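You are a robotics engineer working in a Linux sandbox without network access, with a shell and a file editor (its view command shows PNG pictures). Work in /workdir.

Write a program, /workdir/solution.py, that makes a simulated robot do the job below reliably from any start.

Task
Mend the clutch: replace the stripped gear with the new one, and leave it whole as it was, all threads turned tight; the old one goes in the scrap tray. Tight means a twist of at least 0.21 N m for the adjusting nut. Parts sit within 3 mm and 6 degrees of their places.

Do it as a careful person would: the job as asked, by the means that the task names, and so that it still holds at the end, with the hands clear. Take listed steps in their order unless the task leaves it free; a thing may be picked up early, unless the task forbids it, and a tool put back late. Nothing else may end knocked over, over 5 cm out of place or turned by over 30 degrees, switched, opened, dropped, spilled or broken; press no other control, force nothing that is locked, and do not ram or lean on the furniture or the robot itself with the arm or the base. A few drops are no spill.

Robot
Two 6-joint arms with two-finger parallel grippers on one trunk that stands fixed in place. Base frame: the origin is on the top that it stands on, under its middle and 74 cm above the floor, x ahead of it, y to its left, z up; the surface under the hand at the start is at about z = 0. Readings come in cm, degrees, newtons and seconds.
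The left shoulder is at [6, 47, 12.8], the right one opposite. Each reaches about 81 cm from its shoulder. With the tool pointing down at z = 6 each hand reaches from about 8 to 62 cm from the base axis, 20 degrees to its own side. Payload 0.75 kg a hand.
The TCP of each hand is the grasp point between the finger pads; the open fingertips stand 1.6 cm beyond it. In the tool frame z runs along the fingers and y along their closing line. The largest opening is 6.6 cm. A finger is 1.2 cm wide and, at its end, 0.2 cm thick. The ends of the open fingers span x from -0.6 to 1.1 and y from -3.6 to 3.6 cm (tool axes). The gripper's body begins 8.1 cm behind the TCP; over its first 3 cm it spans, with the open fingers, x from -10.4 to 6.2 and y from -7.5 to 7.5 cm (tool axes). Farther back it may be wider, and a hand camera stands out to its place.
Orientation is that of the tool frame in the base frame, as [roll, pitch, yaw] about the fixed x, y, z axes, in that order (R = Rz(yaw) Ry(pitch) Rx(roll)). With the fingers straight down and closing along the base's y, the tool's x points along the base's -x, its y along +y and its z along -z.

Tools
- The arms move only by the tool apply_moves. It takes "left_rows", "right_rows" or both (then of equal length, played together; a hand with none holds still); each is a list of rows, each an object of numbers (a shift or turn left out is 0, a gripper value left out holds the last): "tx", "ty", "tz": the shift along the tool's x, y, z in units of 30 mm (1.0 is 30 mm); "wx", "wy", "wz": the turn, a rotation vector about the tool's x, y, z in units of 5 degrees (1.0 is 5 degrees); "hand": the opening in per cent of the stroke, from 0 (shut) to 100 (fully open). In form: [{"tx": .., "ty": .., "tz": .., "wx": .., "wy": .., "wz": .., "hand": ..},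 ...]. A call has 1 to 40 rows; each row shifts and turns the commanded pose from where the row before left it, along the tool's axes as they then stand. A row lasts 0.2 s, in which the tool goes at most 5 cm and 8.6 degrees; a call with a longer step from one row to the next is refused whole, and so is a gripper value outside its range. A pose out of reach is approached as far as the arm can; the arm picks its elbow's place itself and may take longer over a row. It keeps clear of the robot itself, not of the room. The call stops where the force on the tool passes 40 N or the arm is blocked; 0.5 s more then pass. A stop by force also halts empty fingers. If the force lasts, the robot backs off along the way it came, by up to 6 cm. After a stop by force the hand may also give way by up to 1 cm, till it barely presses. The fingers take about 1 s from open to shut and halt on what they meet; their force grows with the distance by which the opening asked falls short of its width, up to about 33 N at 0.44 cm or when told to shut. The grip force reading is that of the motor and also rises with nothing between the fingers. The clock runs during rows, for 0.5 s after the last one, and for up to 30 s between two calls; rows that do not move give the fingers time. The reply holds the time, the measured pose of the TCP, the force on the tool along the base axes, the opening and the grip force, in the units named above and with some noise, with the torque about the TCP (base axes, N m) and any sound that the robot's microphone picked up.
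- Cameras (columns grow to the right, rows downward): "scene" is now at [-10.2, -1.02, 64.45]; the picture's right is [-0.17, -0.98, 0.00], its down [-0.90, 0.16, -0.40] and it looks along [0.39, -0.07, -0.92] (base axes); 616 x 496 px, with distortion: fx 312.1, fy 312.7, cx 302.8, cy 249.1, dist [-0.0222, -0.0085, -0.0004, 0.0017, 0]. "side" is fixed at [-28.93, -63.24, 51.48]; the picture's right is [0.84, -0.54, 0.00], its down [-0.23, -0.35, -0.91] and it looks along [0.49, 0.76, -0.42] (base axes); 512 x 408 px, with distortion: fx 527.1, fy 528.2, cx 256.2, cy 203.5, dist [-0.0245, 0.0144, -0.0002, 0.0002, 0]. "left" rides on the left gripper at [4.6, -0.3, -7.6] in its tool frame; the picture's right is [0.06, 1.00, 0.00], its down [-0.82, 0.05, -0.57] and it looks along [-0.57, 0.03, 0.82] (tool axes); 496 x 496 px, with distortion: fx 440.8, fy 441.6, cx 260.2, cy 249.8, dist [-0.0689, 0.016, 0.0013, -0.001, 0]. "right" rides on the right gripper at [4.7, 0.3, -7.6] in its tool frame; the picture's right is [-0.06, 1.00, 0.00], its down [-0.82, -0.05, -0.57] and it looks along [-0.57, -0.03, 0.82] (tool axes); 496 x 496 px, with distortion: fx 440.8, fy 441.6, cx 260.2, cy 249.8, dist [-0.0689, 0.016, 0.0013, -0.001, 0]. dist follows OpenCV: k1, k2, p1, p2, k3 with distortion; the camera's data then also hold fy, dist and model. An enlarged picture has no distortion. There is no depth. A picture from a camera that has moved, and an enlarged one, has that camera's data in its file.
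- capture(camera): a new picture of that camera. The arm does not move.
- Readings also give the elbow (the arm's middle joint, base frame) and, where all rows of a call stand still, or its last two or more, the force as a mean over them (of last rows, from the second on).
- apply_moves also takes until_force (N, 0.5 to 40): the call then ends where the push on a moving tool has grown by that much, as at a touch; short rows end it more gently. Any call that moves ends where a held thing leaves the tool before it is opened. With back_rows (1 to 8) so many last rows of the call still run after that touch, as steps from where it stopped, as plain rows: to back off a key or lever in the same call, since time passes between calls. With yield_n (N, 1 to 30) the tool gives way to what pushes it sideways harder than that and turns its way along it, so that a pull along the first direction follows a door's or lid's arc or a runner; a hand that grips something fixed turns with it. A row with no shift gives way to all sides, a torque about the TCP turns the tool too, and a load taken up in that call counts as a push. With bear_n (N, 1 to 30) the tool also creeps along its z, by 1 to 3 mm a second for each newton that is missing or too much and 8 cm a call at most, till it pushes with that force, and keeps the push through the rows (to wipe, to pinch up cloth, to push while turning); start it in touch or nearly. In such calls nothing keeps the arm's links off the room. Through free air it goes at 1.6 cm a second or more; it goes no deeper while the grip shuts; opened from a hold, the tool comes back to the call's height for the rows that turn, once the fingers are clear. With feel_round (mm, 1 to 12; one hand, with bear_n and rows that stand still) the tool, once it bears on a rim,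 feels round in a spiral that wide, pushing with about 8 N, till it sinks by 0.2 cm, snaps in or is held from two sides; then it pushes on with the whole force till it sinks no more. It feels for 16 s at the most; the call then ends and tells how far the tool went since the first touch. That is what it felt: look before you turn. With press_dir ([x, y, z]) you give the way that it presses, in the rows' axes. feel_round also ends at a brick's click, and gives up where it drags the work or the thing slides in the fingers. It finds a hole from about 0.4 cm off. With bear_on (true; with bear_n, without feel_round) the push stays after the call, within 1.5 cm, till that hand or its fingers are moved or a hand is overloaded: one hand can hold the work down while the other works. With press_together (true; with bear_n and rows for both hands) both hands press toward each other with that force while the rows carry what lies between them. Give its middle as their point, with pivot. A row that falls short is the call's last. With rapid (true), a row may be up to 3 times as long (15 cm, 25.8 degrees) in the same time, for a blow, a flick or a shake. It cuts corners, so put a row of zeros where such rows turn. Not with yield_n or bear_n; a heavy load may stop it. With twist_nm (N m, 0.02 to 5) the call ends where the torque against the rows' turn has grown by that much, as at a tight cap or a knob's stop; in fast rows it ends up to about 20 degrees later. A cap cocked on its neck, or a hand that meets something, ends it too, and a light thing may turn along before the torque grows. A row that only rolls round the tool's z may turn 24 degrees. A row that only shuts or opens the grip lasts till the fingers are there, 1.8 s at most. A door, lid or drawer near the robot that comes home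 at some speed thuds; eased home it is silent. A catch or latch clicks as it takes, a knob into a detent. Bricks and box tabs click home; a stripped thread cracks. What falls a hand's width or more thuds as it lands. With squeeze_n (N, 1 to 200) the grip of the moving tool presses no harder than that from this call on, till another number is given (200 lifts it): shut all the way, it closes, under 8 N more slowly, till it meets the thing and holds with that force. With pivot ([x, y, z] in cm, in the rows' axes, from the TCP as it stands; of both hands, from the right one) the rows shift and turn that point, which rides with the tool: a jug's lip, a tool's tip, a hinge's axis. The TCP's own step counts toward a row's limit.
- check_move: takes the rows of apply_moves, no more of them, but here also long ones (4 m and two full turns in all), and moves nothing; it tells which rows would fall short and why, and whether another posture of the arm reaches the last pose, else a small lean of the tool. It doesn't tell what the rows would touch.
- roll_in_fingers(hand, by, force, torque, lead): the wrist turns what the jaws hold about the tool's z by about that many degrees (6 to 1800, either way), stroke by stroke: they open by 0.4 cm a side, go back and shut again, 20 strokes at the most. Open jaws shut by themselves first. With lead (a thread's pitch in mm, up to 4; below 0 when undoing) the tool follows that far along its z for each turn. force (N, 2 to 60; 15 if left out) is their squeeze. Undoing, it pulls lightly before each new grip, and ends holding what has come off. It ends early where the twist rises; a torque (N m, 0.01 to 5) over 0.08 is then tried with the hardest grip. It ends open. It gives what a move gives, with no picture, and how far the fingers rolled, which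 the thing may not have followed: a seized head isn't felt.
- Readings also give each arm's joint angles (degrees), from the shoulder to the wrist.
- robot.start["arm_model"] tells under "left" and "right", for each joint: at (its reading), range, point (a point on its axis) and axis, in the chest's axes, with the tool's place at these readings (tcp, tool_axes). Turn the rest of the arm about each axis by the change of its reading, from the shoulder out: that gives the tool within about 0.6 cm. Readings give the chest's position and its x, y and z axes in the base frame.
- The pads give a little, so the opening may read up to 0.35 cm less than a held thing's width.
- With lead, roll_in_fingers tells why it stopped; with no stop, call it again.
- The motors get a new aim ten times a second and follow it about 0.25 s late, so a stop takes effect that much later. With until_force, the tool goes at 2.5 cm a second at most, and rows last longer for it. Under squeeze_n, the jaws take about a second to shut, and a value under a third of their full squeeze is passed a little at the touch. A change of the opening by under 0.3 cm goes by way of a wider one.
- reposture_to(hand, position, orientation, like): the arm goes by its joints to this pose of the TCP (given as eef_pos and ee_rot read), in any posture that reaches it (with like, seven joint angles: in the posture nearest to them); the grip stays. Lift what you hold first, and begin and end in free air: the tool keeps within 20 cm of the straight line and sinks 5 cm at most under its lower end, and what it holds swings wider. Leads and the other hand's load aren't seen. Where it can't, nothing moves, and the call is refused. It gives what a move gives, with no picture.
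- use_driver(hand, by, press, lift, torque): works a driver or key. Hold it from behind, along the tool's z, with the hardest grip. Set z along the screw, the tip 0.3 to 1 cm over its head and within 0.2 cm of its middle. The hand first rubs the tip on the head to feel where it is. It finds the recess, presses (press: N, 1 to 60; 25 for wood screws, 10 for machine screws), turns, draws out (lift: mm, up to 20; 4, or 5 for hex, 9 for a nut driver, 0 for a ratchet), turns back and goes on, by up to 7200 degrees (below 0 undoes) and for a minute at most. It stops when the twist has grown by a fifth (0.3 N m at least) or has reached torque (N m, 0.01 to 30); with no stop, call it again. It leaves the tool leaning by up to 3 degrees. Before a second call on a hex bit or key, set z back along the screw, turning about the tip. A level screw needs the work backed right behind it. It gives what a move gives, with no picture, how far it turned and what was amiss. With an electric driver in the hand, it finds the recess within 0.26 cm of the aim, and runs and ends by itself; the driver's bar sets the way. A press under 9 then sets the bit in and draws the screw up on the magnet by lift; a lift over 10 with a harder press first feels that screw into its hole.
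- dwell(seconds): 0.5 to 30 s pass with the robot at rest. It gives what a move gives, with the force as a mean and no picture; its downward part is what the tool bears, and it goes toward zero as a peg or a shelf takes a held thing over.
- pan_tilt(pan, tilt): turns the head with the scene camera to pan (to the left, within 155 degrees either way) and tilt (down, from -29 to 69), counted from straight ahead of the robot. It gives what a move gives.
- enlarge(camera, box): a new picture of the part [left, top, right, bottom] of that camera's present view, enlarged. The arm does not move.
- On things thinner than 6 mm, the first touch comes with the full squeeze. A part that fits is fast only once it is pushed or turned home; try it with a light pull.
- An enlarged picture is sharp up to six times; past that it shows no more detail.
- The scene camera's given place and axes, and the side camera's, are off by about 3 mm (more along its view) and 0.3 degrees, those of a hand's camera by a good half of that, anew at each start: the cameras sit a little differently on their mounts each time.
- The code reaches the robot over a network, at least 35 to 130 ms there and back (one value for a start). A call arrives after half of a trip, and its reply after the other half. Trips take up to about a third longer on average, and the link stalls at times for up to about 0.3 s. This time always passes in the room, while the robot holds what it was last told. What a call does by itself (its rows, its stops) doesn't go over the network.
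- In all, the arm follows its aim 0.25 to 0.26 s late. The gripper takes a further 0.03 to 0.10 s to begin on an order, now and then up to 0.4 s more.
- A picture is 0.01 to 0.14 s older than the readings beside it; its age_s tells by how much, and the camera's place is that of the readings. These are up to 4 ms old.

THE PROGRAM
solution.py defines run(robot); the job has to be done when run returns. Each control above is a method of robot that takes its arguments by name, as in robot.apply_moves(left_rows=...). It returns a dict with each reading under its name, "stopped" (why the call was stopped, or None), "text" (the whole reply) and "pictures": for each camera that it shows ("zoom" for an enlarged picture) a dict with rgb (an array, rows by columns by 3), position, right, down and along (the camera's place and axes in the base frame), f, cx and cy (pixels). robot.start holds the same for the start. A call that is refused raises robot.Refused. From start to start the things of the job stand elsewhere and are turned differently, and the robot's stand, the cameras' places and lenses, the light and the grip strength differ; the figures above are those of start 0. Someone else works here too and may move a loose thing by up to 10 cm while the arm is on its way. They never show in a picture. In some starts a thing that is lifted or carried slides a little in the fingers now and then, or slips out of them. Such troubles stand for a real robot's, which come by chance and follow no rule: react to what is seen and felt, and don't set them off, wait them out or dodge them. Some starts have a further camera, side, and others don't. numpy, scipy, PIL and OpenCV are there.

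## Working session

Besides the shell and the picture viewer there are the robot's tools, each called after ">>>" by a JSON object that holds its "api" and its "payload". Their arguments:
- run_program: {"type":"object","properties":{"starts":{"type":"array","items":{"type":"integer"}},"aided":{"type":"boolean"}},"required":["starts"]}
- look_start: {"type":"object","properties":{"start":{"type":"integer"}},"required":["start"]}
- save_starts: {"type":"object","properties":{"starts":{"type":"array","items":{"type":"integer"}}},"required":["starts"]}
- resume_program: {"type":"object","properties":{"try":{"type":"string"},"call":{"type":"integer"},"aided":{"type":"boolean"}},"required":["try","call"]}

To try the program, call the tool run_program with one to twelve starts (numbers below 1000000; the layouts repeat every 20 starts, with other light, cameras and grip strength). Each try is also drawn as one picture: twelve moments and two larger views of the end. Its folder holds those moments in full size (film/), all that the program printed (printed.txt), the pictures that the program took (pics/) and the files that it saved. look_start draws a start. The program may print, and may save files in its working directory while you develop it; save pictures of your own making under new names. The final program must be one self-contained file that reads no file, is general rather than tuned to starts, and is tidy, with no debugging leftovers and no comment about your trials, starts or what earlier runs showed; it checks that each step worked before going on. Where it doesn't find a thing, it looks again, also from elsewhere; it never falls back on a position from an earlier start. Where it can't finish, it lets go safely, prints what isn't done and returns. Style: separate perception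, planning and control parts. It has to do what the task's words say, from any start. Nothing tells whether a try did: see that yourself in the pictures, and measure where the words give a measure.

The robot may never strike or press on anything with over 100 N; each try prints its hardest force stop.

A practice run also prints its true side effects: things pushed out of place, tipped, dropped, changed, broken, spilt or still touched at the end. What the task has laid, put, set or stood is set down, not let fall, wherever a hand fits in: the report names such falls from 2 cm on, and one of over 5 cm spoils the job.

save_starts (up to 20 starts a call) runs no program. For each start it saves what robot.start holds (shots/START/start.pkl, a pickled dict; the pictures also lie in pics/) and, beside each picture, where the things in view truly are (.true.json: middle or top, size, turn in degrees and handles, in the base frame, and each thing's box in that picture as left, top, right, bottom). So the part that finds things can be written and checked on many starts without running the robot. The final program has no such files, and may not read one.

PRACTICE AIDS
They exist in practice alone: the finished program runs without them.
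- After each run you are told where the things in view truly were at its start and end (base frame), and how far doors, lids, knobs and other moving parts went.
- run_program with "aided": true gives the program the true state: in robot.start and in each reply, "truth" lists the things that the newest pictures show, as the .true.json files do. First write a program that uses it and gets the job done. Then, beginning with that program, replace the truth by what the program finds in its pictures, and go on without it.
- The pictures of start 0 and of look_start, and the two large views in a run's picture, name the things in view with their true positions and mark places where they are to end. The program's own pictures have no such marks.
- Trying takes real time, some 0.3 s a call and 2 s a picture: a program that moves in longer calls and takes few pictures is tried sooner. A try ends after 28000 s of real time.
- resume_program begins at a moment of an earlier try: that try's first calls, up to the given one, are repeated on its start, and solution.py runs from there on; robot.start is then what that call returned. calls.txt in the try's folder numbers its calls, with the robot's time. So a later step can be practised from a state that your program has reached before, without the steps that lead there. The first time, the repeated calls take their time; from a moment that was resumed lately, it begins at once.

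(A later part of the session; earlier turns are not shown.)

```bash
cd /workdir && cat src/22_stand.py src/24_parts.py
```

```text
# ---- the stand and the fingers: the marks that the arms are calibrated on ----

STAND_SCREWS = np.array([[x, y, 1.52] for x in (-4.0, 4.0) for y in (-6.5, 6.5)])
SCREW_RADIUS = 0.29
SHAFT_TOP = 12.2
NUT_TOP = 12.5


def circle(count):
    angles = (np.arange(count) + 0.5) * 2 * np.pi / count
    return np.stack([np.cos(angles), np.sin(angles), 0 * angles], 1)


def fit_spot(view, image, centre, radius, pixel):
    """Middle of a round level mark that is darker in image than its ground, or None."""
    rim = view.project(centre + radius * circle(32)) - view.project(centre)
    reach, normals = np.linalg.norm(rim, axis=1), unit(rim)
    design = np.c_[normals, reach]
    pixel, size = np.array(pixel, float), 1.0
    shares = np.linspace(0.6, 1.45, 35)
    for _ in range(4):
        values = sample(image, pixel + rim[:, None] * (shares * size)[:, None])
        slope = np.maximum(np.gradient(values, axis=1), 0) ** 2 + 1e-12
        found = (slope @ shares) / slope.sum(1) * size * reach
        x, _ = solve(lambda x: (design @ x - found) / 0.2, [0, 0, size],
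                     np.array([0, 0, 1.0]), np.diag([0.1, 0.1, 10.0]), rounds=1)
        pixel, size = pixel + x[:2], x[2]
    rise = values[:, -4:].mean(1) - values[:, :4].mean(1)
    scatter = np.percentile(np.abs(design @ x - found), 85)
    clear = np.percentile(rise, 10) > max(6.0, 0.3 * np.median(rise))
    if clear and 0.8 < size < 1.25 and scatter < 0.3 + 0.05 * reach.mean() \
            and view.shows(pixel, 1.5 * reach.max()):
        return pixel
    return None


def spot_response(image, radius):
    """How much darker than all of its surroundings a spot of that radius is."""
    core = cv2.GaussianBlur(image, (0, 0), 0.45 * radius)
    ground = cv2.GaussianBlur(image, (0, 0), 0.25 * radius)
    around = [np.roll(ground, np.rint(1.7 * radius * d[:2]).astype(int), (0, 1)) for d in circle(8)]
    return np.min(around, 0) - core


def peak_near(response, pixel, reach):
    low = np.clip(np.rint(pixel - reach).astype(int), 0, np.array(response.shape[::-1]) - 1)
    high = np.maximum(np.rint(pixel + reach).astype(int) + 1, low + 1)
    window = response[low[1]:high[1], low[0]:high[0]]
    return low + np.array(np.unravel_index(window.argmax(), window.shape)[::-1], float)


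def see_screws(view, stand, shift=(0.0, 0.0), sweep=0):
    """(point, pixel) pairs of the stand's corner screws, sought within sweep pixels."""
    image = view.smooth[..., 2] - view.smooth[..., 0]
    points = stand.apply(STAND_SCREWS)
    pixels = view.project(points) + shift
    response = spot_response(image, SCREW_RADIUS * view.scale(stand.p))
    if sweep:
        near = cv2.dilate(np.maximum(response, 0), np.ones((17, 17), np.uint8))
        steps = np.mgrid[-sweep:sweep + 1:2, -sweep:sweep + 1:2].reshape(2, -1).T
        votes = sample(near, pixels + steps[:, None]).sum(1)
        pixels = pixels + steps[votes > 0.98 * votes.max()].mean(0) if votes.max() > 0 else pixels
    marks = [(point, fit_spot(view, image, point, SCREW_RADIUS, peak_near(response, pixel, 11)))
             for point, pixel in zip(points, pixels) if view.shows(pixel)]
    return [mark for mark in marks if mark[1] is not None]


def see_stand(view, stand):
    """Where the stand is now, judged by its screws; or None."""
    def moved(x):
        return stand @ upright([x[0], x[1], 0], x[2])

    for sweep, least in ((0, 2), (40, 3)):
        marks = see_screws(view, stand, sweep=sweep)
        if len(marks) < least:
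            continue
        points, pixels = map(np.array, zip(*marks))
        points = stand.inverse().apply(points)

        def residuals(x):
            return (view.project(moved(x).apply(points)) - pixels).ravel()

        x, _ = solve(residuals, np.zeros(3), np.zeros(3), np.eye(3) * 1e-3)
        if np.abs(residuals(x)).max() < 2.0:
            return moved(x)
    return None


def see_nut_bore(view, stand, reach):
    """The (point, pixel) pair of the bore of the nut on the shaft, as a list of one or none."""
    top = stand.p + UP * NUT_TOP
    radius = 0.42 * view.scale(top)
    image = view.smooth[..., 0] - view.smooth[..., 1]
    pixel = peak_near(spot_response(image, radius), view.project(top), reach)
    pixel = fit_spot(view, image, top, 0.42, pixel)
    return [] if pixel is None else [(top, pixel)]


TIP_Z = 1.57
TIP = np.array([0.3, 0.0, TIP_Z])


def finger_outline(width):
    """Points on the edges of both fingertips, in tool axes, and points just ahead of them."""
    y = width / 2 - 0.016
    edges = [([0.79, y + 0.23, TIP_Z], [0.181, 0.51, -1], np.linspace(0.15, 1.5, 10), -1),
             ([0.79, y, TIP_Z], [-0.977, 0, 0], np.linspace(0.2, 0.8, 8), 1),
             ([-0.187, y, TIP_Z], [-0.368, 0.104, -1], np.linspace(0.15, 2.0, 10), 1)]
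    points, ahead = [], []
    for side in (-1, 1):
        for origin, way, spans, sense in edges:
            points.append((origin + np.outer(spans, way)) * [1, side, 1])
            ahead.append((origin + np.outer(spans - 0.01 * sense * side, way)) * [1, side, 1])
    return np.vstack(points), np.vstack(ahead)


def see_mount_offset(view, mount, width):
    """How far a hand camera sits from its given place, judged by the open fingers; or None."""
    points, ahead = finger_outline(width)
    grey = view.smooth.mean(2)
    offset = np.zeros(3)
    for reach in (26, 8, 3):
        pixels = view.project(points - offset, mount)
        normals = normals_of(pixels, view.project(ahead - offset, mount))
        found, strength = strongest(*edge_profiles(grey, pixels, normals, reach))
        goal = (pixels * normals).sum(1) + found

        def residuals(x):
            return ((view.project(points - x, mount) * normals).sum(1) - goal)[strength > 6] / 0.4

        offset, _ = solve(residuals, offset, np.zeros(3), np.eye(3) / 0.3 ** 2)
    return offset if np.sum(np.abs(residuals(offset)) < 2.5) > 0.7 * len(points) else None


# ---- the round parts ----------------------------------------------------------

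# A circular edge of a part: its radius and height; the way (radial, axial) that leads off
# the face beside it; that face's colour and width; whether the colour ends at the edge; the
# arc that can be seen (0 faces the camera); its weight in a fit; and how rough it is.
Edge = namedtuple("Edge", "radius z way colour width ends arc weight rough", defaults=[0.0])
OUTWARD, INWARD, OVER, UNDER = (1, 0), (-1, 0), (0.9, 0.4), (0.8, -0.6)
ROUND, NEAR, FAR = (0, 360), (-55, 55), (75, 285)
PROBES = np.array([[-2.5], [-1], [1], [2.5]])

# Where a part is pinched: how wide it is there, and how far that is from its foot.
Grip = namedtuple("Grip", "width z")


@dataclass(frozen=True, eq=False)
class Part:
    """A part of the clutch.  Its frame is at its foot, with z along its bore."""

    name: str
    radius: float
    height: float
    grip: Grip
    edges: tuple
    overturned_grip: Grip = None    # these two where it matters which way up it is
    overturned_edges: tuple = ()
    colour: np.ndarray = None       # these two where it can come to rest on its side
    rims: tuple = ()

    def middle(self, pose):
        return pose.apply(UP * self.height / 2)

    def lowest(self, pose):
        """The height of the part's lowest point."""
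        depth = abs(pose.axis[2]) * self.height / 2 + length(pose.axis[:2]) * self.radius
        return self.middle(pose)[2] - depth

    def overturned(self, pose):
        return pose @ Pose(UP * self.height, np.diag([1.0, -1.0, -1.0]))

    def grip_at(self, pose):
        return self.overturned_grip if self.overturned_grip and pose.axis[2] < -0.5 else self.grip


def gear(name, colour, teeth_weight):
    return Part(name, 2.9, 1.4, Grip(5.8, 0.65), (
        Edge(0.63, 1.4, OUTWARD, BRASS, 0.16, True, ROUND, 1.0),
        Edge(0.65, 1.4, INWARD, colour, 1.0, True, ROUND, 0.5),
        Edge(1.93, 1.4, OUTWARD, colour, 1.0, False, (-100, 100), 0.5),
        Edge(2.71, 1.14, OUTWARD, colour, 0.7, False, ROUND, teeth_weight)))


OLD_GEAR = gear("stripped gear", BLACK, 0.6)
NEW_GEAR = gear("new gear", WHITE, 2.0)
DISC = Part(
    "friction disc", 2.3, 0.5, Grip(4.6, 0.35),
    (Edge(2.28, 0.5, OUTWARD, BROWN, 1.6, True, ROUND, 2.0),
     Edge(0.5, 0.5, INWARD, BROWN, 1.6, False, ROUND, 1.0)))
PLATE = Part(
    "pressure plate", 2.3, 1.2, Grip(2.8, 0.85),
    (Edge(2.3, 0.32, OUTWARD, GREY, 0.6, False, ROUND, 1.5),
     Edge(1.05, 1.2, OUTWARD, GREY, 0.6, False, ROUND, 1.0),
     Edge(0.44, 1.2, INWARD, GREY, 0.6, False, ROUND, 1.0)),
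    Grip(4.6, 0.2),
    (Edge(2.28, 1.2, OUTWARD, GREY, 1.6, False, ROUND, 2.0),
     Edge(0.46, 1.2, INWARD, GREY, 1.6, False, ROUND, 1.5)))
SPRING = Part(
    "spring", 0.75, 2.0, Grip(1.5, 0.9),
    (Edge(0.74, 2.0, OVER, YELLOW, 0.24, True, FAR, 1.5),
     Edge(0.75, 0.06, UNDER, YELLOW, 0.24, True, NEAR, 1.0),
     Edge(0.52, 2.0, INWARD, YELLOW, 0.24, False, ROUND, 0.7)),
    colour=YELLOW, rims=((0.73, 0.0), (0.73, 2.0)))
NUT = Part(
    "adjusting nut", 1.4, 1.4, Grip(2.8, 0.7),
    (Edge(1.345, 1.4, OUTWARD, RED, 0.8, False, ROUND, 2.0, 0.025),
     Edge(1.36, 0.3, UNDER, REDDISH, 0.4, True, NEAR, 0.7, 0.02),
     Edge(0.44, 1.4, INWARD, RED, 0.8, False, ROUND, 1.5)),
    Grip(2.8, 0.85),
    (Edge(1.345, 1.1, OUTWARD, RED, 0.5, False, ROUND, 1.7, 0.025),
     Edge(1.36, 0.0, UNDER, REDDISH, 0.4, True, NEAR, 0.7, 0.02),
     Edge(0.85, 1.4, OUTWARD, RED, 0.4, False, NEAR, 0.3),
     Edge(0.44, 1.4, INWARD, RED, 0.4, False, ROUND, 1.5)),
    colour=RED, rims=((0.8, 0.0), (1.37, 0.3), (1.37, 1.4)))


def project_part(view, points, places, axes):
    """Pixels of a round part's points, for many poses; its x axis is turned to the camera."""
    sideways = unit(np.cross(axes, view.pose.p - places))
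    frames = np.stack([np.cross(sideways, axes), sideways, axes + 0 * places], 1)
    return view.project(places[:, None] + points @ frames).astype(np.float32)


def match_edges(view, part, places, axes, blur, count=41):
    """How well the part explains the picture at each of these places, with these axes.

    The right colours alone score 1; sharp edges in the right places add about as much.
    """
    edges = part.edges
    if np.sum(axes * (view.pose.p - places)) < 0:
        edges, places, axes = part.overturned_edges or edges, places + axes * part.height, -axes
    image = view.blurred(blur)
    gap = 1.1 * blur / view.scale(places.mean(0))
    total = 0.0
    for edge in edges:
        angles = np.radians(np.linspace(*edge.arc, count, endpoint=edge.arc != ROUND))
        steps = np.maximum(gap * PROBES + edge.rough * np.sign(PROBES), -edge.width / 2)
        radii, z = edge.radius + steps * edge.way[0], edge.z + steps * edge.way[1]
        probes = np.stack([radii * np.cos(angles), radii * np.sin(angles), z + 0 * angles], -1)
        pixels = project_part(view, probes.reshape(-1, 3), places, axes)
        face, on, off, beyond = np.split(cv2.remap(image, pixels, None, cv2.INTER_LINEAR), 4, 1)
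        contrast = np.log1p(((on - off) ** 2).sum(-1) / 80)
        worth = 1 + 2 * contrast / (3 + contrast)
        if not edge.way[1]:
            worth -= 0.15 * np.log1p((np.gradient(face, axis=1) ** 2).sum(-1) / 80)
        if edge.ends:
            worth *= 1 - 0.5 * likeness(beyond, edge.colour)
        shown = view.shows(pixels[:, -count:])
        total += edge.weight * (shown * likeness(face, edge.colour) * worth).mean(1)
    return total / sum(edge.weight for edge in edges)


def match_outline(view, part, places, axes, blur, count=41):
    """From 0 to 2: how well the part's colour ends just at its outline."""
    rims = np.vstack([radius * circle(24) + z * UP for radius, z in part.rims])
    pixels = project_part(view, rims, places, axes)
    middle, ways = pixels.mean(1, keepdims=True), circle(count)[:, :2]
    extent = ((pixels - middle) @ ways.T).max(1, keepdims=True)
    reach = (extent / np.maximum(ways @ ways.T, 1e-3)).min(-1, keepdims=True)
    gap = max(blur, 0.05 * view.scale(places.mean(0)))
    probes = np.hstack([middle + ways * (reach + gap * step) for step in PROBES])
    rgb = cv2.remap(view.blurred(blur), probes.astype(np.float32), None, cv2.INTER_LINEAR)
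    within, without = np.split(likeness(rgb, part.colour), 2, 1)
    return 2 * (within - without).mean(1)


Fit = namedtuple("Fit", "score pose")


def fit_part(view, part, guess, shift, tilt, match=match_edges):
    """The best pose near a guess that may be off by about this shift (3) and tilt (2)."""
    random = np.random.default_rng(0)
    spread = np.r_[shift, np.radians(tilt)] + 1e-3

    def poses(x):
        axes = unit(guess.axis + x[:, 3:] @ guess.R[:, :2].T)
        return guess.apply(x[:, :3]) + (guess.axis - axes) * 0.8 * part.height, axes

    mean, cov = np.zeros(5), np.diag(spread ** 2)
    widest = max(np.clip(0.5 * shift[1], 0.03, 0.15) * view.scale(guess.p), 1.0)
    for number, blur in enumerate(np.r_[np.geomspace(widest, 1.0, 9), [1.0] * 3]):
        x = random.multivariate_normal(mean, cov, 200 if number else 700)
        scores = match(view, part, *poses(x), blur) - 0.003 * ((x / spread) ** 2).sum(1)
        best = x[np.argsort(-scores)[:20]]
        step = best.mean(0) - mean
        mean, cov = mean + step, 1.3 * np.cov(best.T) + 0.5 * np.outer(step, step)
    place, axis = poses(mean[None])
    return Fit(float(match(view, part, place, axis, 1.0, 97)[0]),
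               Pose(place[0], swing(guess.axis, axis[0]) @ guess.R))


def best_of(fits):
    return max(fits, key=lambda fit: fit.score)


def refine(view, part, guess):
    """The best pose near a guess, whose height and tilt are given up only on clear evidence."""
    side_on = part.rims and abs(unit(view.pose.p - guess.p) @ guess.axis) < 0.55
    doubt = 0.18 if part is OLD_GEAR else 0.08
    spreads = ((0.15, 0.01, 0), (0.15, 0.2, 3), (0.4, 0.4, 12))
    fits = [fit_part(view, part, guess, (shift, shift, rise), (tilt, tilt),
                     match_outline if side_on else match_edges) for shift, rise, tilt in spreads]
    return best_of(Fit(score - doubt * rank, pose) for rank, (score, pose) in enumerate(fits))


def accepted(part, fit):
    return fit.pose if fit.score > (0.95 if part is OLD_GEAR else 1.15) else None


def see_part(view, part, guess):
    """The part's pose near a guess, or None."""
    return accepted(part, refine(view, part, guess))


def spot_part(view, part, places, match=match_edges):
    """The likeliest of these places for the part to stand at."""
    places = places[view.shows(view.project(places), 5)]
    if not len(places):
        return Fit(0.0, None)
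    blur = max(0.1 * view.scale(places.mean(0)), 1.0)
    scores = np.concatenate([match(view, part, some, UP, blur, 19)
                             for some in np.array_split(places, len(places) // 3000 + 1)])
    return fit_part(view, part, upright(places[scores.argmax()]), (0.2, 0.2, 0), (0, 0), match)


def spot_loose(view, part, places):
    """Like spot_part, for a part that may lie in any way."""
    return spot_part(view, part, places, match_outline if part.rims else match_edges)


def fit_on_side(view, part, standing):
    """The best pose for the part lying on its side, about where it would be seen standing."""
    middle = view.at_height(view.project(part.middle(standing)), standing.p[2] + part.radius)
    guesses = (Pose(middle, turn(UP * yaw) @ turn([0, 90, 0])).backed(part.height / 2)
               for yaw in range(0, 360, 30))
    fits = [fit_part(view, part, guess, (0, 0.3, 0.3), (0, 12), match_outline) for guess in guesses]
    return max(fits, key=lambda fit: fit.score + 0.5 * fit_part(
        view, part, fit.pose, (0, 0.02, 0.02), (0, 0.5)).score)


def see_loose(view, part, places):
    """How the part lies at one of these places: flat, leaning, on its side or overturned."""
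    rough = spot_loose(view, part, places)
    if rough.score < 0.4:
        return None
    if part.rims:
        on_side = fit_on_side(view, part, rough.pose)
        if on_side.score > rough.score:
            return accepted(part, on_side)
    fits = [refine(view, part, rough.pose)]
    if part.overturned_edges:
        fits.append(refine(view, part, part.overturned(rough.pose)))
    if best_of(fits).score < 1.55 and part is not OLD_GEAR:
        raised = view.at_height(view.project(rough.pose.p), rough.pose.p[2] + 0.3 * part.radius)
        guesses = [Pose(raised, turn(22 * way)) for way in circle(6)]
        guesses += [part.overturned(guess) for guess in guesses if part.overturned_edges]
        score, pose = best_of(fit_part(view, part, guess, (0.3, 0.3, 0.4), (9, 9)) for guess in guesses)
        fits.append(Fit(score - 0.16, pose))
    return accepted(part, best_of(fits))
```

```bash
cd /workdir && cat src/30_calib.py src/32_arm.py
```

```text
# =============================================================================
# Control
# =============================================================================

class Trouble(Exception):
    """A step that could not be done."""


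class Setback(Trouble):
    """A step that went wrong but can be begun again."""


class Calibration:
    """Kalman filter for the gap between where an arm reads and where it is.

    Its state: six joint offsets, a shift of the arm's foot, and the shift and
    turn of the hand camera on its mount.
    """

    SPREAD = np.array([2.0, 1.0, 1.0, 4.0, 1.5, 2.0, 0.9, 0.7, 0.3, 0.2, 0.2, 0.2, 0.15, 0.15, 0.15])
    DRIFT = np.array([0.02, 0.03, 0.03, 0.08, 0.06, 0.1, 0.01, 0.01, 0.01, 0, 0, 0, 0, 0, 0])

    def __init__(self, chain, mount):
        self.chain, self.given_mount = chain, mount
        self.reset()

    def reset(self):
        self.x = np.zeros(15)
        self.cov = np.diag(self.SPREAD ** 2)

    def tool(self, q, x=None):
        x = self.x if x is None else x
        return self.chain.forward(q + x[:6]).shifted(x[6:9])

    def mount(self, x=None):
        x = self.x if x is None else x
        return Pose(self.given_mount.p + x[9:12], turn(x[12:]) @ self.given_mount.R)

    def joints(self, tool, seed):
        q = self.chain.inverse(tool.shifted(-self.x[6:9]), seed + self.x[:6])
        return None if q is None else q - self.x[:6]

    def set_mount_offset(self, offset):
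        self.x[9:12] = offset
        self.cov[9:12], self.cov[:, 9:12] = 0, 0
        self.cov[9:12, 9:12] = np.eye(3) * 0.01 ** 2

    def update(self, view, marks):
        """Take in (point, pixel) marks seen by the hand camera; False if they don't fit."""
        points, pixels = map(np.array, zip(*marks))
        prior = np.linalg.inv(self.cov + np.diag(self.DRIFT ** 2))

        def residuals(x):
            camera = self.tool(view.q, x) @ self.mount(x)
            return (view.project(points, camera) - pixels).ravel() / 0.25

        x, info = solve(residuals, self.x, self.x, prior, rounds=8)
        if np.abs(residuals(x)).max() > 5 or (x - self.x) @ prior @ (x - self.x) > 60:
            return False
        self.x, self.cov = x, np.linalg.inv(info)
        return True


OPEN_WIDTH = 6.6
EMPTY_WIDTH = 0.8
TRAVEL_HEIGHT = 16.0


def rows_through(poses):
    """The rows that lead the tool from the first of these poses through the others."""
    steps = [before.inverse() @ after for before, after in zip(poses, poses[1:])]
    return [dict(zip(("tx", "ty", "tz", "wx", "wy", "wz"),
                     np.r_[step.p / 3, turn_of(step.R) / 5].tolist())) for step in steps]


class Arm:
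    """One arm, moved in true coordinates.

    Friction lets each joint trail its aim by anything within a band.  The arm
    learns the edges of these bands and aims that much beyond where it wants to be.
    """

    WIDEST_BAND = np.array([0.8, 3.3, 1.6, 0.9, 0.8, 0.9])

    def __init__(self, robot, side):
        self.robot, self.side = robot, side
        self.chain = Chain(robot.start, side)
        self._read(robot.start)
        self.aim, self.home = self.q.copy(), self.q.copy()
        self.shoulder = self.chain.points[0]
        self.holding = False
        self.band = np.array([[-0.15, -1.8, -0.55, -0.1, -0.2, -0.15],
                              [0.15, 0.4, 0.3, 0.1, 0.2, 0.15]])
        self.roll_sense = np.sign(self.chain.axes[5] @ self.chain.tool.axis)
        self.gains = white_balance(robot.start["pictures"][side])
        camera = View(robot.start["pictures"][side]).pose
        self.cal = Calibration(self.chain, self.chain.forward(self.q).inverse() @ camera)

    def _read(self, reply):
        self.reply = reply
        value = lambda name: reply[f"{self.side}_{name}"]
        angles = np.array(value("joint angles"), float)[Chain.JOINTS]
        axes = Rotation.from_euler("xyz", value("ee_rot"), degrees=True).as_matrix()
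        finer = self.chain.inverse(Pose(np.array(value("eef_pos"), float), axes), angles)
        self.q = angles if finer is None else finer
        self.width, self.squeeze = value("width"), value("finger_force")
        self.force, self.torque = np.array(value("ft_force")), np.array(value("torque"))

    @property
    def pose(self):
        return self.cal.tool(self.q)

    def look(self):
        view = View(self.robot.capture(camera=self.side)["pictures"][self.side], self.gains)
        q = self.chain.inverse(view.pose @ self.cal.given_mount.inverse(), self.q)
        view.q = self.q = self.q if q is None else q
        self.place_view(view)
        return view

    def place_view(self, view):
        view.pose = self.cal.tool(view.q) @ self.cal.mount()

    def _send(self, rows, **options):
        self._read(self.robot.apply_moves(**{f"{self.side}_rows": rows}, **options))
        return self.reply["stopped"]

    def _play(self, aims):
        """Lead the aim through these joint angles."""
        poses = [self.chain.forward(self.aim)]
        for goal in map(self.chain.forward, aims):
            start = poses[-1]
            count = int(max(length(goal.p - start.p) / 4.8, start.angle_to(goal) / 8.3)) + 1
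            poses += [start.toward(goal, (k + 1) / count) for k in range(count)]
        rows = rows_through(poses)
        for k in range(0, len(rows), 40):
            stopped = self._send(rows[k:k + 40])
            if stopped:
                break
        self.aim = self.q.copy() if stopped else aims[-1]
        if self.holding and self.width < EMPTY_WIDTH:
            raise Setback("it slipped out of the fingers")
        if stopped:
            raise Setback(stopped.split(";")[0])

    def posture(self, goal):
        """Joint angles that reach the goal with some room to spare, or None."""
        q = self.cal.joints(goal, self.home)
        if q is not None:
            q[5] = (q[5] + 180) % 360 - 180
        return q if q is not None and self.chain.within_limits(q) else None

    def trace(self, goals, step):
        """Joint angles along straight legs through the goals, easing into each; or None."""
        path, q, start = [], self.q, self.pose
        for goal in goals:
            reach = length(goal.p - start.p)
            count = int(max(reach / step, start.angle_to(goal) / 7)) + 1
            shares = np.arange(1.0, count + 1)
            if reach / count > 0.6:
                shares = np.r_[0.3, shares[:-1], count - 0.4, count - 0.1, count]
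            for share in shares / count:
                q = self.cal.joints(start.toward(goal, share), q)
                if q is None or not self.chain.within_limits(q, 0.0):
                    return None
                path.append(q)
            start = goal
        return path

    def _follow(self, path, free):
        """Lead the joints along a path.  In free air the band is learnt from the miss."""
        aims, way, last, band = [], np.zeros(6), self.q, self.band
        for q in path:
            moves = np.abs(q - last) > 0.03
            way, last = np.where(moves, np.sign(q - last), way), np.where(moves, q, last)
            aims.append(q + np.select([way < 0, way > 0], band, band.mean(0)))
        self._play(aims + [aims[-1]] * 2 + [path[-1] + band.mean(0)])
        if free:
            short = 0.4 * np.clip(path[-1] - self.q, -1, 1)
            band = band + short * np.where([way <= 0, way >= 0], 1.0, 0.3)
            width = np.clip(band[1] - band[0], 0.1, self.WIDEST_BAND)
            self.band = band.mean(0) + np.outer([-0.5, 0.5], width)

    def glide(self, *goals, step=2.2, free=True):
        """Move through the goals in one go."""
        path = self.trace(goals, step)
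        if path is None:
            raise Setback(f"the {self.side} hand cannot reach {np.round(goals[-1].p)}")
        self._follow(path, free)

    def nudge(self, shift, point=TIP, free=True):
        """Shift a point of the tool a little, by the light wrist joints and, for height, the shoulder."""
        joints = np.eye(6)[[1, 3, 4]]
        here = self.pose.apply(point)
        effects = np.stack([self.cal.tool(self.q + joint).apply(point) - here for joint in joints], 1)
        change = np.linalg.solve(effects, shift) @ joints
        count = int(length(shift) / 0.25) + 1
        self._follow(self.q + np.outer(np.arange(1, count + 1) / count, change), free)

    def route(self, goal):
        """Waypoints to the goal: unless it is close by, over the top of all on the table."""
        start = self.pose
        if length((goal.p - start.p)[:2]) < 2.5 and start.angle_to(goal) < 20:
            return [goal]
        tops = [pose.shifted(UP * max(TRAVEL_HEIGHT - pose.p[2], 0)) for pose in (start, goal)]
        end = self.posture(goal)
        halfway = self.cal.tool(self.q if end is None else (self.q + end) / 2)
        return [tops[0], Pose((tops[0].p + tops[1].p) / 2, halfway.R), tops[1], goal]

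    def reaches(self, goal):
        """Whether the tool can travel to the goal and have room there beside the robot's body."""
        path = self.posture(goal) is not None and self.trace(self.route(goal), 5.0)
        if not path:
            return False
        poses = [self.chain.forward(q) for q in [self.aim] + path[::-5][::-1]]
        poses += [poses[-1].shifted(offset) for offset in 0.8 * circle(4)]
        reply = self.robot.check_move(**{f"{self.side}_rows": rows_through(poses)})
        return "fall short" not in reply["text"]

    def travel(self, goal):
        self.glide(*self.route(goal))

    def settle(self, goal, across, along, point=TIP, free=True, tries=12):
        """Correct until a point of the tool is where the goal has it, sideways and in height.

        The longer that takes, the less is asked for.  Gives what is left of the miss.
        """
        for slack in np.linspace(1, 2, tries):
            miss = goal.apply(point) - self.pose.apply(point)
            if length(miss[:2]) > 0.3 or abs(miss[2]) > 0.6 or self.pose.angle_to(goal) > 1.6:
                self.glide(goal, step=1.0, free=free)
            elif length(miss[:2]) > across * slack or abs(miss[2]) > along * slack:
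                self.nudge(miss * [1, 1, abs(miss[2]) > along], point, free)
            else:
                break
        return goal.apply(point) - self.pose.apply(point)

    def roll(self, by, rate=20.0, **options):
        """Turn about the tool's own axis; positive is clockwise as seen from the wrist."""
        count = int(abs(by) / rate) + 1
        lag = self.aim[5] - self.q[5]
        stopped = self._send([{"wz": by / count / 5}] * count, **options)
        self.aim[5] = self.q[5] + lag if stopped else self.aim[5] + by * self.roll_sense
        return stopped

    def roll_room(self):
        """How far the wrist can still turn clockwise."""
        return np.max((self.chain.limits[5] - self.q[5]) * self.roll_sense)

    def wait(self):
        self._send([{}] * 4)

    def twist(self):
        """The torque with which the held thing resists a clockwise turn, friction included."""
        readings = []
        for _ in range(2):
            readings.append(-self.torque @ self.pose.axis)
            self.wait()
        return np.mean(readings + [-self.torque @ self.pose.axis])

    def open(self, width=OPEN_WIDTH):
        self.holding = False
        self._send([{"hand": float(np.clip(100 * width / OPEN_WIDTH, 0, 100))}])

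    def shut(self, width):
        """Close the fingers on something of about this width."""
        self._send([{"hand": 0.0}, {}, {}], squeeze_n=200.0)
        if not -0.65 < self.width - width < 0.25:
            raise Setback(f"the fingers closed to {self.width} cm")
        self.holding = True
```

```bash
cd /workdir && cat src/34_plan.py
```

```text
# =============================================================================
# Planning
# =============================================================================

HUB_TOP = 6.0
TRAY_FLOOR = 0.4


def outside(excess):
    """Signed distance from a box, given how far points lie beyond each of its faces."""
    return np.linalg.norm(np.maximum(excess, 0), axis=-1) + np.minimum(excess.max(-1), 0)


class Prism(namedtuple("Prism", "pose half rounding top")):
    """A solid whose footprint is a rectangle, widened all round by rounding."""

    def gap(self, points):
        local = (points - self.pose.p) @ self.pose.R[:, :2]
        return outside(np.abs(local) - self.half) - self.rounding

    def distance(self, points):
        return outside(np.stack([self.gap(points), points[..., 2] - self.top], -1))


def post(place, radius, top):
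    return Prism(upright(place), np.zeros(2), radius, top)


class Site:
    """What is known of the things on the table."""

    def __init__(self, stand, tray, board, leaflet):
        self.stand, self.tray, self.board, self.leaflet = stand, tray, board, leaflet
        self.stack = [OLD_GEAR, DISC, PLATE, SPRING, NUT]
        self.loose = {}

    def seat(self, part):
        """The part's place on the shaft."""
        below = self.stack[:self.stack.index(part)] if part in self.stack else self.stack
        return self.stand.p + UP * (HUB_TOP + sum(other.height for other in below))

    def on_axis(self, pose):
        return length((pose.p - self.stand.p)[:2]) < 0.6

    def record(self, part, pose):
        """Note that the part is on the shaft or loose at this pose or, with None, in a hand."""
        if part in self.stack:
            self.stack.remove(part)
        self.loose.pop(part, None)
        if pose and self.on_axis(pose):
            self.stack.append(part)
        elif pose:
            self.loose[part] = pose

    def supports(self):
        found = [Prism(self.stand, STAND.sides / 2, 0, 1.4), Prism(self.tray, TRAY.sides / 2, 0, TRAY_FLOOR)]
        if self.board:
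            found.append(Prism(self.board, BOARD.sides / 2, 0, BOARD.z))
            found += [post(self.board.apply([x, y, 0]), 1.1, 1.7) for x in (-4.2, 4.5) for y in (-4.6, 4.3)]
        return found

    def obstacles(self, part):
        """All that the hand must keep off while it deals with this part."""
        found = [post([0, 0, 0], 5.5, 9.0), post([-1, 0, 0], 3.5, 60.0),
                 post([4, 47, 0], 12.0, 15.0), post([4, -47, 0], 12.0, 15.0),
                 Prism(self.stand @ upright([0, -1.2, 0]), [0.7, 1.7], 1.8, HUB_TOP),
                 post(self.stand.p, 0.4, SHAFT_TOP)]
        found += [post(self.stand.p, other.radius, self.seat(other)[2] + other.height)
                  for other in self.stack if other is not part]
        found += [post(pose.p, other.radius, pose.p[2] + other.height)
                  for other, pose in self.loose.items() if other is not part]
        for way in ([1, 0], [-1, 0], [0, 1], [0, -1]):
            wall = self.tray @ upright(np.r_[way * (TRAY.sides / 2 - 0.3), 0])
            found.append(Prism(wall, (1 - np.abs(way)) * (TRAY.sides / 2 - 0.3), 0.3, 2.8))
        if self.leaflet:
            sheet = self.leaflet @ Pose(np.array([-3.2, 0, 0]), turn([0, 30, 0])) @ upright([15, 0, 0])
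            found.append(Prism(sheet, [15, 22], 0, 26.5))
        return found

    def on_ground(self, points):
        """The points, raised or lowered onto whatever bears a part there."""
        tops = [support.top * (support.gap(points) < 0) for support in self.supports()]
        return np.concatenate([points[..., :2], np.max(tops, 0)[..., None]], -1)

    def places_near(self, middle, reach):
        """Places at which a loose part might lie."""
        places = self.on_ground(level_grid(middle, (reach, reach), 0.25).reshape(-1, 3))
        if self.leaflet:
            local = self.leaflet.inverse().apply(places)
            places = places[(local[:, 0] < -3.5) | (np.abs(local[:, 1]) > 23 + 0.5 * local[:, 0])]
        return places

    def in_tray(self, pose):
        return bool(np.all(np.abs(self.tray.inverse().apply(pose.p)) < np.r_[TRAY.sides / 2 - 2.5, 1.2]))

    def free_spots(self, part, shoulders):
        """Level places with room all round, near the stand and in easy reach; the best first."""
        spots = self.on_ground(level_grid([22, 0, 0], (13, 35), 0.5).reshape(-1, 3))
        room = np.min([np.abs(support.gap(spots)) for support in self.supports()]
                      + [Prism(self.tray, TRAY.sides / 2, 0, 0).gap(spots)]
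                      + [obstacle.gap(spots) - 1.5 - 0.1 * min(obstacle.top, 25)
                         for obstacle in self.obstacles(part)], 0) - max(part.radius, 1.5)
        worth = 20 * np.minimum(room, 1.7) - np.linalg.norm(spots - self.stand.p, axis=1)
        for shoulder in shoulders:
            reach = np.linalg.norm((spots - shoulder)[:, :2], axis=1)
            worth -= 4 * np.maximum(np.abs(reach - 39) - 13, 0)
        for _ in range(6):
            best = spots[worth.argmax()]
            worth[np.linalg.norm(spots - best, axis=1) < 4] = -np.inf
            yield best


def gripper_points(width):
    """Points on the gripper, in tool axes."""
    def block(x, y, z):
        spans = [np.linspace(low, high, int(abs(high - low) / 0.9) + 2) for low, high in (x, y)]
        return np.stack(np.meshgrid(*spans, z), -1).reshape(-1, 3)

    finger = np.vstack([block((-0.2 - 0.48 * up, 0.8 + 0.23 * up),
                              (width / 2 + 0.1 * up, width / 2 + 0.25 + 0.5 * min(up, 6)), [TIP_Z - up])
                        for up in (0, 0.7, 1.5, 2.5, 3.5, 5, 6.5)])
    return np.vstack([finger, finger * [1, -1, 1],
                      block((-2.2, 2.2), (-7.6, 7.6), [-7.3, -10]),
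                      block((3.6, 6.6), (-1.5, 1.5), [-7.2, -10]),
                      block((-11.9, -4), (-2, 2), [-10, -14.4]),
                      block((-3.5, 3.5), (-3.5, 3.5), [-13, -17, -21])])


def opening_for(width):
    return min(width + 1.4, OPEN_WIDTH)


def choose(arm, site, part, width, options):
    """Of (cost, tool pose) options, the cheapest that the arm reaches with the gripper clear."""
    points = gripper_points(opening_for(width))
    wanted = np.clip(0.25 * (TIP_Z - points[:, 2]), 0, 1.5)
    solids = site.supports() + site.obstacles(part)
    ranked = []
    for cost, tool in options:
        swept = np.stack([tool.backed(distance).apply(points) for distance in (0, 3)])
        room = np.min([solid.distance(swept) for solid in solids] + [swept[..., 2]], (0, 1))
        if np.all(room > 0.5 * wanted - 0.45):
            ranked.append((cost + 4 * max((wanted - room).max(), 0.1), tool))
    ranked.sort(key=lambda pair: pair[0])
    return next((tool for _, tool in ranked if arm.reaches(tool)), None)


YAWS = range(-180, 180, 15)


def plan_look(arm, site, part, place):
    """A tool pose from which the hand camera has a close, free view of a place; or None."""
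    options = []
    for yaw in YAWS:
        for height in (6, 10, 15):
            R = pointing_down(yaw)
            tool = Pose(place + UP * height + R[:, 0] * (0.45 * height - 1), R)
            sight = np.linspace(place, tool.apply(arm.cal.given_mount.p), 20)
            hidden = sum(solid.distance(sight).min() < part.radius for solid in site.obstacles(part))
            options.append((abs(yaw) / 180 + height / 8 + hidden, tool))
    return choose(arm, site, part, OPEN_WIDTH, options)


def plan_grasp(arm, site, part, pose):
    """A tool pose that takes the part as nearly along its axis as there is room for; or None."""
    options = []
    for yaw in YAWS:
        wish = pointing_down(yaw)[:, 1]
        closing = unit(wish - pose.axis * (wish @ pose.axis))
        if abs(closing[2]) > 0.4:
            continue
        square = np.stack([np.cross(pose.axis, closing), closing, -pose.axis], 1)
        askew = np.degrees(np.arctan2(-square[2, 0], -square[2, 2]))
        for lean in {np.clip(-askew, -50, 50), *range(-50, 51, 10)}:
            R = square @ turn([0, askew + lean, 0])
            pinch = pose.apply([0, 0, part.grip_z + 0.3])
            corner = 0.3 * abs(R[2, 2]) + 0.5 * abs(R[2, 0])
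            pinch[2] = max(pinch[2], part.lowest(pose) + 0.05 + corner)
            cost = abs(yaw) / 180 + angle_between(R[:, 2], -pose.axis) / 15 \
                + angle_between(R[:, 2], -UP) / 90
            options.append((cost, Pose(pinch - R @ (TIP - 0.3 * UP), R)))
    return choose(arm, site, part, part.grip_width, options)


def tool_for(R, held, place):
    """The tool pose nearest to R that stands the held part upright at a place."""
    R = swing(R @ held.axis, UP) @ R
    return Pose(place - R @ held.p, R)


def plan_release(arm, site, part, held, place):
    """A tool pose that sets the held part on a place, as upright as there is room for; or None."""
    options = []
    for yaw in YAWS:
        down = pointing_down(yaw)
        righting = turn_of(swing(down @ held.axis, UP))
        for lean in {min(length(righting), limit) for limit in range(20, 61, 5)}:
            tool = Pose(np.zeros(3), turn(unit(righting) * lean) @ down)
            resting = tool @ held
            tool = tool.shifted(place - np.r_[part.middle(resting)[:2], part.lowest(resting)])
            options.append((abs(yaw) / 180 - lean / 3, tool))
    return choose(arm, site, part, arm.width, options)
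```

```bash
cd /workdir && cat src/36_job.py
```

```text
# =============================================================================
# The job
# =============================================================================

PITCH = 0.125
THREAD_START = 11.85
STROKE = 180
STROKE_YAWS = (-110, 70)
TIGHT = 0.21
PECKS = [(0, 0), (0, 0), (0.15, 0), (-0.15, 0), (0, 0.15), (0, -0.15), (0.15, 0.15),
         (-0.15, -0.15), (0.15, -0.15), (-0.15, 0.15), (0.3, 0), (-0.3, 0)]


class Job:
    def __init__(self, robot):
        self.robot = robot
        self.left, self.right = Arm(robot, "left"), Arm(robot, "right")
        self.gains = white_balance(robot.start["pictures"]["scene"])
        self.arm = None
        self.site = None
        self.held = None
        self.squint = None

    # ---- looking ----------------------------------------------------------------

    def rest(self, arm):
        arm.travel(Pose(np.array([34.0, np.copysign(44, arm.shoulder[1]), 24.0]), pointing_down(0)))

    def use(self, arm):
        """Clear the way for this arm, or with None for the scene camera."""
        if self.arm not in (None, arm):
            self.rest(self.arm)
        self.arm = arm

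    def scene(self):
        return View(self.robot.capture(camera="scene")["pictures"]["scene"], self.gains)

    def zoom(self, box):
        return View(self.robot.enlarge(camera="scene", box=box)["pictures"]["zoom"], self.gains)

    def find(self, slab):
        """Look for a large thing with the scene camera, turning the head if need be."""
        for pan in (None, 25, -25, 0):
            if pan is not None:
                self.robot.pan_tilt(pan=pan, tilt=62)
            pose = find_slab(self.scene(), slab)
            if pose:
                return pose
        raise Setback(f"the {slab.name} is not to be seen")

    def survey(self):
        for arm in (self.left, self.right):
            self.rest(arm)
        stand, tray = self.find(STAND), self.find(TRAY)
        view = self.scene()
        self.site = Site(stand, tray, find_slab(view, BOARD), find_slab(view, LEAFLET))
        for arm in (self.right, self.left):
            self.use(arm)
            self.calibrate()

    def look_at_stand(self, yaw, height, back):
        R = pointing_down(yaw)
        self.arm.travel(Pose(self.site.stand.p + UP * height + R[:, 0] * back, R))
        return self.arm.look()

    def calibrate(self):
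        """Learn where the hand truly is, from the stand's screws and the nut's bore."""
        arm, stand, good = self.arm, self.site.stand, 0
        inward = -1 if arm is self.left else 1
        arm.cal.reset()
        for yaw, height, back in ((0, 20, 6), (80, 18, 9), (0, 17, 4), (20, 21, 7), (-20, 19, 5), (45, 19, 7)):
            view = self.look_at_stand(yaw * inward, height, back)
            offset = None if good else see_mount_offset(view, arm.cal.given_mount, arm.width)
            if offset is not None:
                arm.cal.set_mount_offset(offset)
                arm.place_view(view)
            marks = see_nut_bore(view, stand, 30 if good else 130)
            if marks:
                marks += see_screws(view, stand, marks[0][1] - view.project(marks[0][0]), 10 if good else 50)
            good += len(marks) >= 4 and arm.cal.update(view, marks)
            if good == 3:
                return
        if not good:
            raise Setback(f"the {arm.side} hand's camera does not make out the stand")

    def check_stand(self):
        """Measure anew where the stand is, as it is not fixed; gives the picture."""
        for _ in range(2):
            for yaw, height, back in ((0, 16.5, 2.5), (-20, 16, 1), (20, 16, 1), (0, 20, 6)):
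                view = self.look_at_stand(yaw, height, back)
                stand = see_stand(view, self.site.stand)
                if stand:
                    self.site.stand = stand
                    return view
            self.rest(self.arm)
            self.site.stand = self.find(STAND)
        raise Setback("the hand camera does not make out the stand")

    def on_shaft(self, part):
        """The part's pose if it is the uppermost on the shaft, else None."""
        view, site = self.check_stand(), self.site
        seat = site.seat(part)
        likeliest = spot_part(view, part, seat + np.outer(np.arange(0, SHAFT_TOP + 0.1 - seat[2], 0.1), UP))
        if likeliest.pose and likeliest.pose.p[2] > seat[2] + 0.35:
            seat[2] = likeliest.pose.p[2]
        pose = see_part(view, part, upright(seat))
        return pose if pose and site.on_axis(pose) else None

    def sightings(self, part):
        """Places where a loose part may be, from more and more pictures."""
        site = self.site
        last = site.loose[part].p if part in site.loose else site.stand.p
        if part in site.loose:
            yield last
        self.use(None)
        whole, fits = self.scene(), []
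        site.board = find_slab(whole, BOARD) or site.board
        site.tray = find_slab(whole, TRAY) or site.tray
        for middle in level_grid([22, 0, 0], (12, 25), 24).reshape(-1, 3):
            corners = whole.project(level_grid(middle, (16, 16), 32).reshape(-1, 3))
            box = np.clip([corners.min(0), corners.max(0)], 0, whole.size - 1).astype(int)
            if np.ptp(box, axis=0).min() > 30:
                view = self.zoom(box.ravel().tolist())
                fits.append(spot_part(view, part, site.places_near(middle, 14)))
        yield from (fit.pose.p for fit in sorted(fits, key=lambda fit: -fit.score)[:3] if fit.score > 0.4)
        yield from site.on_ground(site.stand.apply([[7, 0, 0], [0, 8, 0], [-7, 0, 0], [5, -8, 0]]))
        yield from site.on_ground(last + 13 * circle(6))

    def locate(self, part):
        """Bring a hand over the part and see just how it lies."""
        site = self.site
        arms = (self.right, self.left) if part is OLD_GEAR else (self.left, self.right)
        if part in site.stack or part in site.loose and length((site.loose[part].p - site.stand.p)[:2]) < 5:
            self.use(arms[0])
            pose = self.on_shaft(part)
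            if pose:
                site.record(part, pose)
                return pose
        for place in self.sightings(part):
            plans = ((arm, plan_look(arm, site, part, place)) for arm in arms)
            arm, tool = next((plan for plan in plans if plan[1]), (None, None))
            if tool:
                self.use(arm)
                arm.travel(tool)
                view = arm.look()
                pose = see_part(view, part, spot_part(view, part, site.places_near(place, 8)).pose)
                if pose:
                    site.record(part, pose)
                    return pose
        raise Setback("it is not to be found")

    def see_held(self, part):
        """Measure how the part sits in the fingers."""
        pose = see_part(self.arm.look(), part, self.arm.pose @ self.held)
        if pose:
            self.held = self.arm.pose.inverse() @ pose

    # ---- taking and putting -------------------------------------------------------

    def approach(self, part):
        """Bring an open hand just over the part; gives the grasp and the part's pose."""
        pose = self.locate(part)
        if part is NUT and part in self.site.stack:
            self.unscrew(pose.p[2])
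            pose = self.locate(part)
        for arm in sorted((self.left, self.right), key=lambda arm: arm is not self.arm):
            grasp = plan_grasp(arm, self.site, part, pose)
            if grasp:
                break
        else:
            raise Setback("neither hand can get at it")
        self.use(arm)
        clear = part.height - part.grip_z + part.radius * length(np.cross(grasp.axis, pose.axis))
        arm.travel(grasp.backed(clear + 0.7))
        closer = see_part(arm.look(), part, pose)
        if closer is None or length(closer.p - pose.p) > 1.0:
            raise Setback("it is no longer where it was")
        grasp = Pose(closer.p, swing(pose.axis, closer.axis)) @ grasp.shifted(-pose.p)
        arm.open(opening_for(part.grip_width))
        arm.settle(grasp.backed(clear + 0.4), 0.12, 0.4)
        return grasp, closer

    def take(self, part):
        """Pick the part up from wherever it is, unless it is in the hand already."""
        if self.arm and self.arm.holding:
            return
        grasp, pose = self.approach(part)
        arm = self.arm
        arm.glide(grasp, step=0.5, free=False)
        if (grasp.inverse() @ arm.pose).p[2] < -0.6 \
                or length(arm.settle(grasp, 0.12, 0.07, free=False, tries=5)) > 0.35:
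            raise Setback("the fingers did not get round it")
        self.held = arm.pose.inverse() @ pose
        self.held.p[1] = 0
        arm.shut(part.grip_width)
        self.site.record(part, None)
        if self.site.on_axis(pose):
            self.slide(part, SHAFT_TOP + 0.6)
        else:
            arm.glide(arm.pose.shifted(UP * 1.5), step=0.5, free=False)

    def foot(self):
        return (self.arm.pose @ self.held).p

    def slide(self, part, z):
        """Move the held part along the shaft, in short legs; let go of it if it sticks."""
        legs = int(abs(z - self.foot()[2]) / 2.2) + 1
        start = self.arm.pose
        for rise in np.linspace(0, z - self.foot()[2], legs + 1)[1:]:
            self.arm.glide(start.shifted(UP * rise), step=0.4, free=False)
            if abs(self.arm.pose.p[2] - start.p[2] - rise) > 0.8:
                self.let_go(part)
                raise Setback("it sticks on the shaft")

    def let_go(self, part):
        """Open the fingers and draw them back."""
        arm = self.arm
        if arm.holding:
            self.site.record(part, arm.pose @ self.held)
        arm.open(opening_for(arm.width))
        arm.glide(arm.pose.backed(2.5), step=0.8, free=False)
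        arm.open()

    def set_down(self, part, place):
        """Put the held part down at a place; False if there is no room for the hand."""
        arm = self.arm
        for _ in range(2):
            self.see_held(part)
            tool = plan_release(arm, self.site, part, self.held, place)
            if tool is None:
                return False
            arm.travel(tool.shifted(UP * 1.5))
        arm.glide(tool.shifted(-UP * 0.15), step=0.35, free=False)
        self.let_go(part)
        return True

    def park(self, part, *takers):
        """Put the held part aside, within reach of its hand and of any others named."""
        shoulders = [arm.shoulder for arm in (self.arm, *takers)]
        if not any(self.set_down(part, spot) for spot in self.site.free_spots(part, shoulders)):
            raise Trouble(f"there is nowhere to put the {part.name}")

    def scrap(self, part):
        """Lay the held part in the tray, which may be moved meanwhile."""
        arm, site = self.arm, self.site
        for _ in range(5):
            place = site.tray.p + UP * TRAY_FLOOR
            tool = plan_release(arm, site, part, self.held, place)
            if tool is None:
                break
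            arm.travel(tool.shifted(UP * 5))
            site.tray = self.find(TRAY)
            if length((site.tray.p - place)[:2]) < 0.8 and self.set_down(part, place):
                return
        self.park(part, self.right)
        raise Setback("it could not be brought to the tray")

    def thread_on(self, part):
        """Bring the held part's bore over the shaft's tip and dip it; tells whether it went on."""
        arm, site = self.arm, self.site
        self.check_stand()
        self.see_held(part)
        tip = site.stand.p + UP * SHAFT_TOP
        tool = plan_release(arm, site, part, self.held, site.seat(part))
        if tool is None:
            return False
        arm.travel(tool_for(tool.R, self.held, tip + UP * 1.2))
        for x, y in PECKS:
            self.see_held(part)
            arm.settle(tool_for(tool.R, self.held, tip + [x, y, 0.4]), 0.04, 0.12, self.held.p)
            arm.nudge(UP * (SHAFT_TOP - 0.7 - self.foot()[2]), self.held.p, free=False)
            if self.foot()[2] < SHAFT_TOP - 0.22:
                return True
            arm.nudge(UP * 0.6, self.held.p, free=False)
        return False

    def mount(self, part):
        """Put the held part onto the shaft and lower it to its seat."""
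        if angle_between(self.held.axis, -UP) > 20 or not self.thread_on(part):
            self.park(part)
            raise Setback("it needs a better grip")
        seat = THREAD_START if part is NUT else self.site.seat(part)[2]
        if part is not NUT:
            self.slide(part, seat - 0.15)
        self.let_go(part)
        pose = self.locate(part)
        if not self.site.on_axis(pose) or pose.p[2] > seat + 0.3:
            raise Setback("it does not sit in its place")

    # ---- the nut --------------------------------------------------------------------

    def see_nut(self, z, yaw):
        """Turn the open fingers round the nut, expected at height z, to this yaw and look at it."""
        arm = self.arm
        arm.open(opening_for(NUT.grip_width))
        arm.roll(arm.roll_sense * (arm.posture(Pose(arm.pose.p, pointing_down(yaw)))[5] - arm.q[5]))
        nut = see_part(arm.look(), NUT, upright(self.site.stand.p + UP * z))
        if nut is None:
            raise Setback("it is not on the shaft")
        return nut

    def reach_nut(self, z):
        """Put the fingers round the nut.  Looks from opposite sides show the camera's squint."""
        self.use(self.left)
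        self.arm.travel(Pose(self.site.stand.p + UP * (z + NUT.grip_z + TIP_Z), pointing_down(0)))
        first, second = (self.see_nut(z, yaw) for yaw in STROKE_YAWS)
        self.squint = np.clip((second.p - first.p) @ self.arm.pose.R[:, 0] / 2, -0.25, 0.25)

    def grip_nut(self, z, yaw):
        """Close on the nut with the wrist's axis on its own; gives the nut's height."""
        arm, site = self.arm, self.site
        nut = self.see_nut(z, yaw).shifted(-self.squint * pointing_down(yaw)[:, 0])
        site.stand = site.stand.shifted((nut.p - site.stand.p) * [1, 1, 0])
        grip = Pose(nut.p + UP * (NUT.grip_z + TIP_Z), pointing_down(yaw))
        arm.settle(grip, 0.05, 0.12, point=UP * TIP_Z)
        arm.shut(NUT.grip_width)
        arm.holding = False
        return nut.p[2]

    def unscrew(self, z):
        """Turn the nut up from height z until it rests loose on the end of the shaft."""
        self.reach_nut(z)
        for stroke in range(24):
            z = self.grip_nut(z, STROKE_YAWS[0]) + PITCH * STROKE / 360
            self.arm.roll(-STROKE, rate=15)
            if z > THREAD_START + 0.1 and stroke > 1:
                break
        self.let_go(NUT)
        if z < THREAD_START - 0.1:
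            raise Setback("it has not come off its thread")

    def wring(self, drag):
        """Turn the seated nut on by degrees; gives the greatest twist beyond the wrist's drag."""
        twists = [0.0]
        while self.arm.roll_room() > 5 and len(twists) < 16 and twists[-1] < TIGHT + 0.11:
            self.arm.roll(3)
            twists.append(self.arm.twist() - drag)
        return np.mean(sorted(twists)[-2:])

    def tighten(self):
        """Run the nut down onto the spring, and turn it tight."""
        z, seat = THREAD_START, self.site.seat(NUT)[2]
        self.reach_nut(z)
        arm, drags, binds = self.arm, [0.05], 0
        for _ in range(26):
            z = max(self.grip_nut(z, STROKE_YAWS[1]) - PITCH * STROKE / 360, seat)
            arm.nudge(-UP * 0.15, free=False)
            if not arm.roll(STROKE, rate=10, twist_nm=0.12):
                drags.append(arm.twist())
            elif z > seat + 0.3:
                binds += 1
                if binds > 3:
                    raise Setback("it binds on its thread")
            elif self.wring(max(np.median(drags), 0)) > TIGHT + 0.04:
                self.let_go(NUT)
                return
        raise Setback("it does not come tight")

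    # ---- the steps --------------------------------------------------------------------

    def prepare(self, part):
        self.survey()
        self.locate(part)

    def take_off(self, part):
        self.take(part)
        self.park(part, self.left)
        self.locate(part)

    def discard(self, part):
        if not (self.arm and self.arm.holding) and part in self.site.loose and self.is_scrapped(part):
            return
        self.take(part)
        self.scrap(part)
        if not self.is_scrapped(part):
            raise Setback("it does not lie in the tray")

    def is_scrapped(self, part):
        pose = self.locate(part)
        self.use(None)
        self.site.tray = self.find(TRAY)
        return self.site.in_tray(pose)

    def fit(self, part):
        self.take(part)
        self.mount(part)

    def fasten(self, part):
        self.fit(part)
        self.tighten()
        if abs(self.locate(part).p[2] - self.site.seat(part)[2]) > 0.3:
            raise Trouble("the nut does not sit at its former height")

    def back_off(self, part):
        """After a setback, open the fingers unless they still hold the part."""
        arm = self.arm
        if arm:
            arm.wait()
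            if not arm.holding or arm.width < EMPTY_WIDTH:
                self.let_go(part)

    def persist(self, step, part):
        """Do a step, beginning it again after each setback."""
        for _ in range(10):
            try:
                return step(part)
            except Setback as setback:
                print(f"{part.name}: {setback}")
                self.back_off(part)
        raise Trouble(f"too many setbacks with the {part.name}")

    def withdraw(self, part):
        """Put down what is held and move the hands clear."""
        if self.arm and self.arm.holding:
            self.park(part)
        self.use(None)


def run(robot):
    job = Job(robot)
    steps = [("find", job.prepare, NEW_GEAR)]
    steps += [("take off", job.take_off, part) for part in (NUT, SPRING, PLATE, DISC)]
    steps += [("scrap", job.discard, OLD_GEAR)]
    steps += [("fit", job.fit, part) for part in (NEW_GEAR, DISC, PLATE, SPRING)]
    steps += [("fit and tighten", job.fasten, NUT), ("check on", job.discard, OLD_GEAR)]
    for number, (_, step, part) in enumerate(steps):
        try:
            job.persist(step, part)
        except (Trouble, robot.Refused) as trouble:
            left_over = [f"{verb} the {thing.name}" for verb, _, thing in steps[number:]]
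            print(f"Stopped: {trouble}. Not done: {', '.join(left_over)}.")
            break
    else:
        print("The clutch is mended, its nut is tight and the stripped gear is in the tray.")
    try:
        job.withdraw(part)
    except (Trouble, robot.Refused) as trouble:
        print(f"The hands could not be moved clear: {trouble}.")
```

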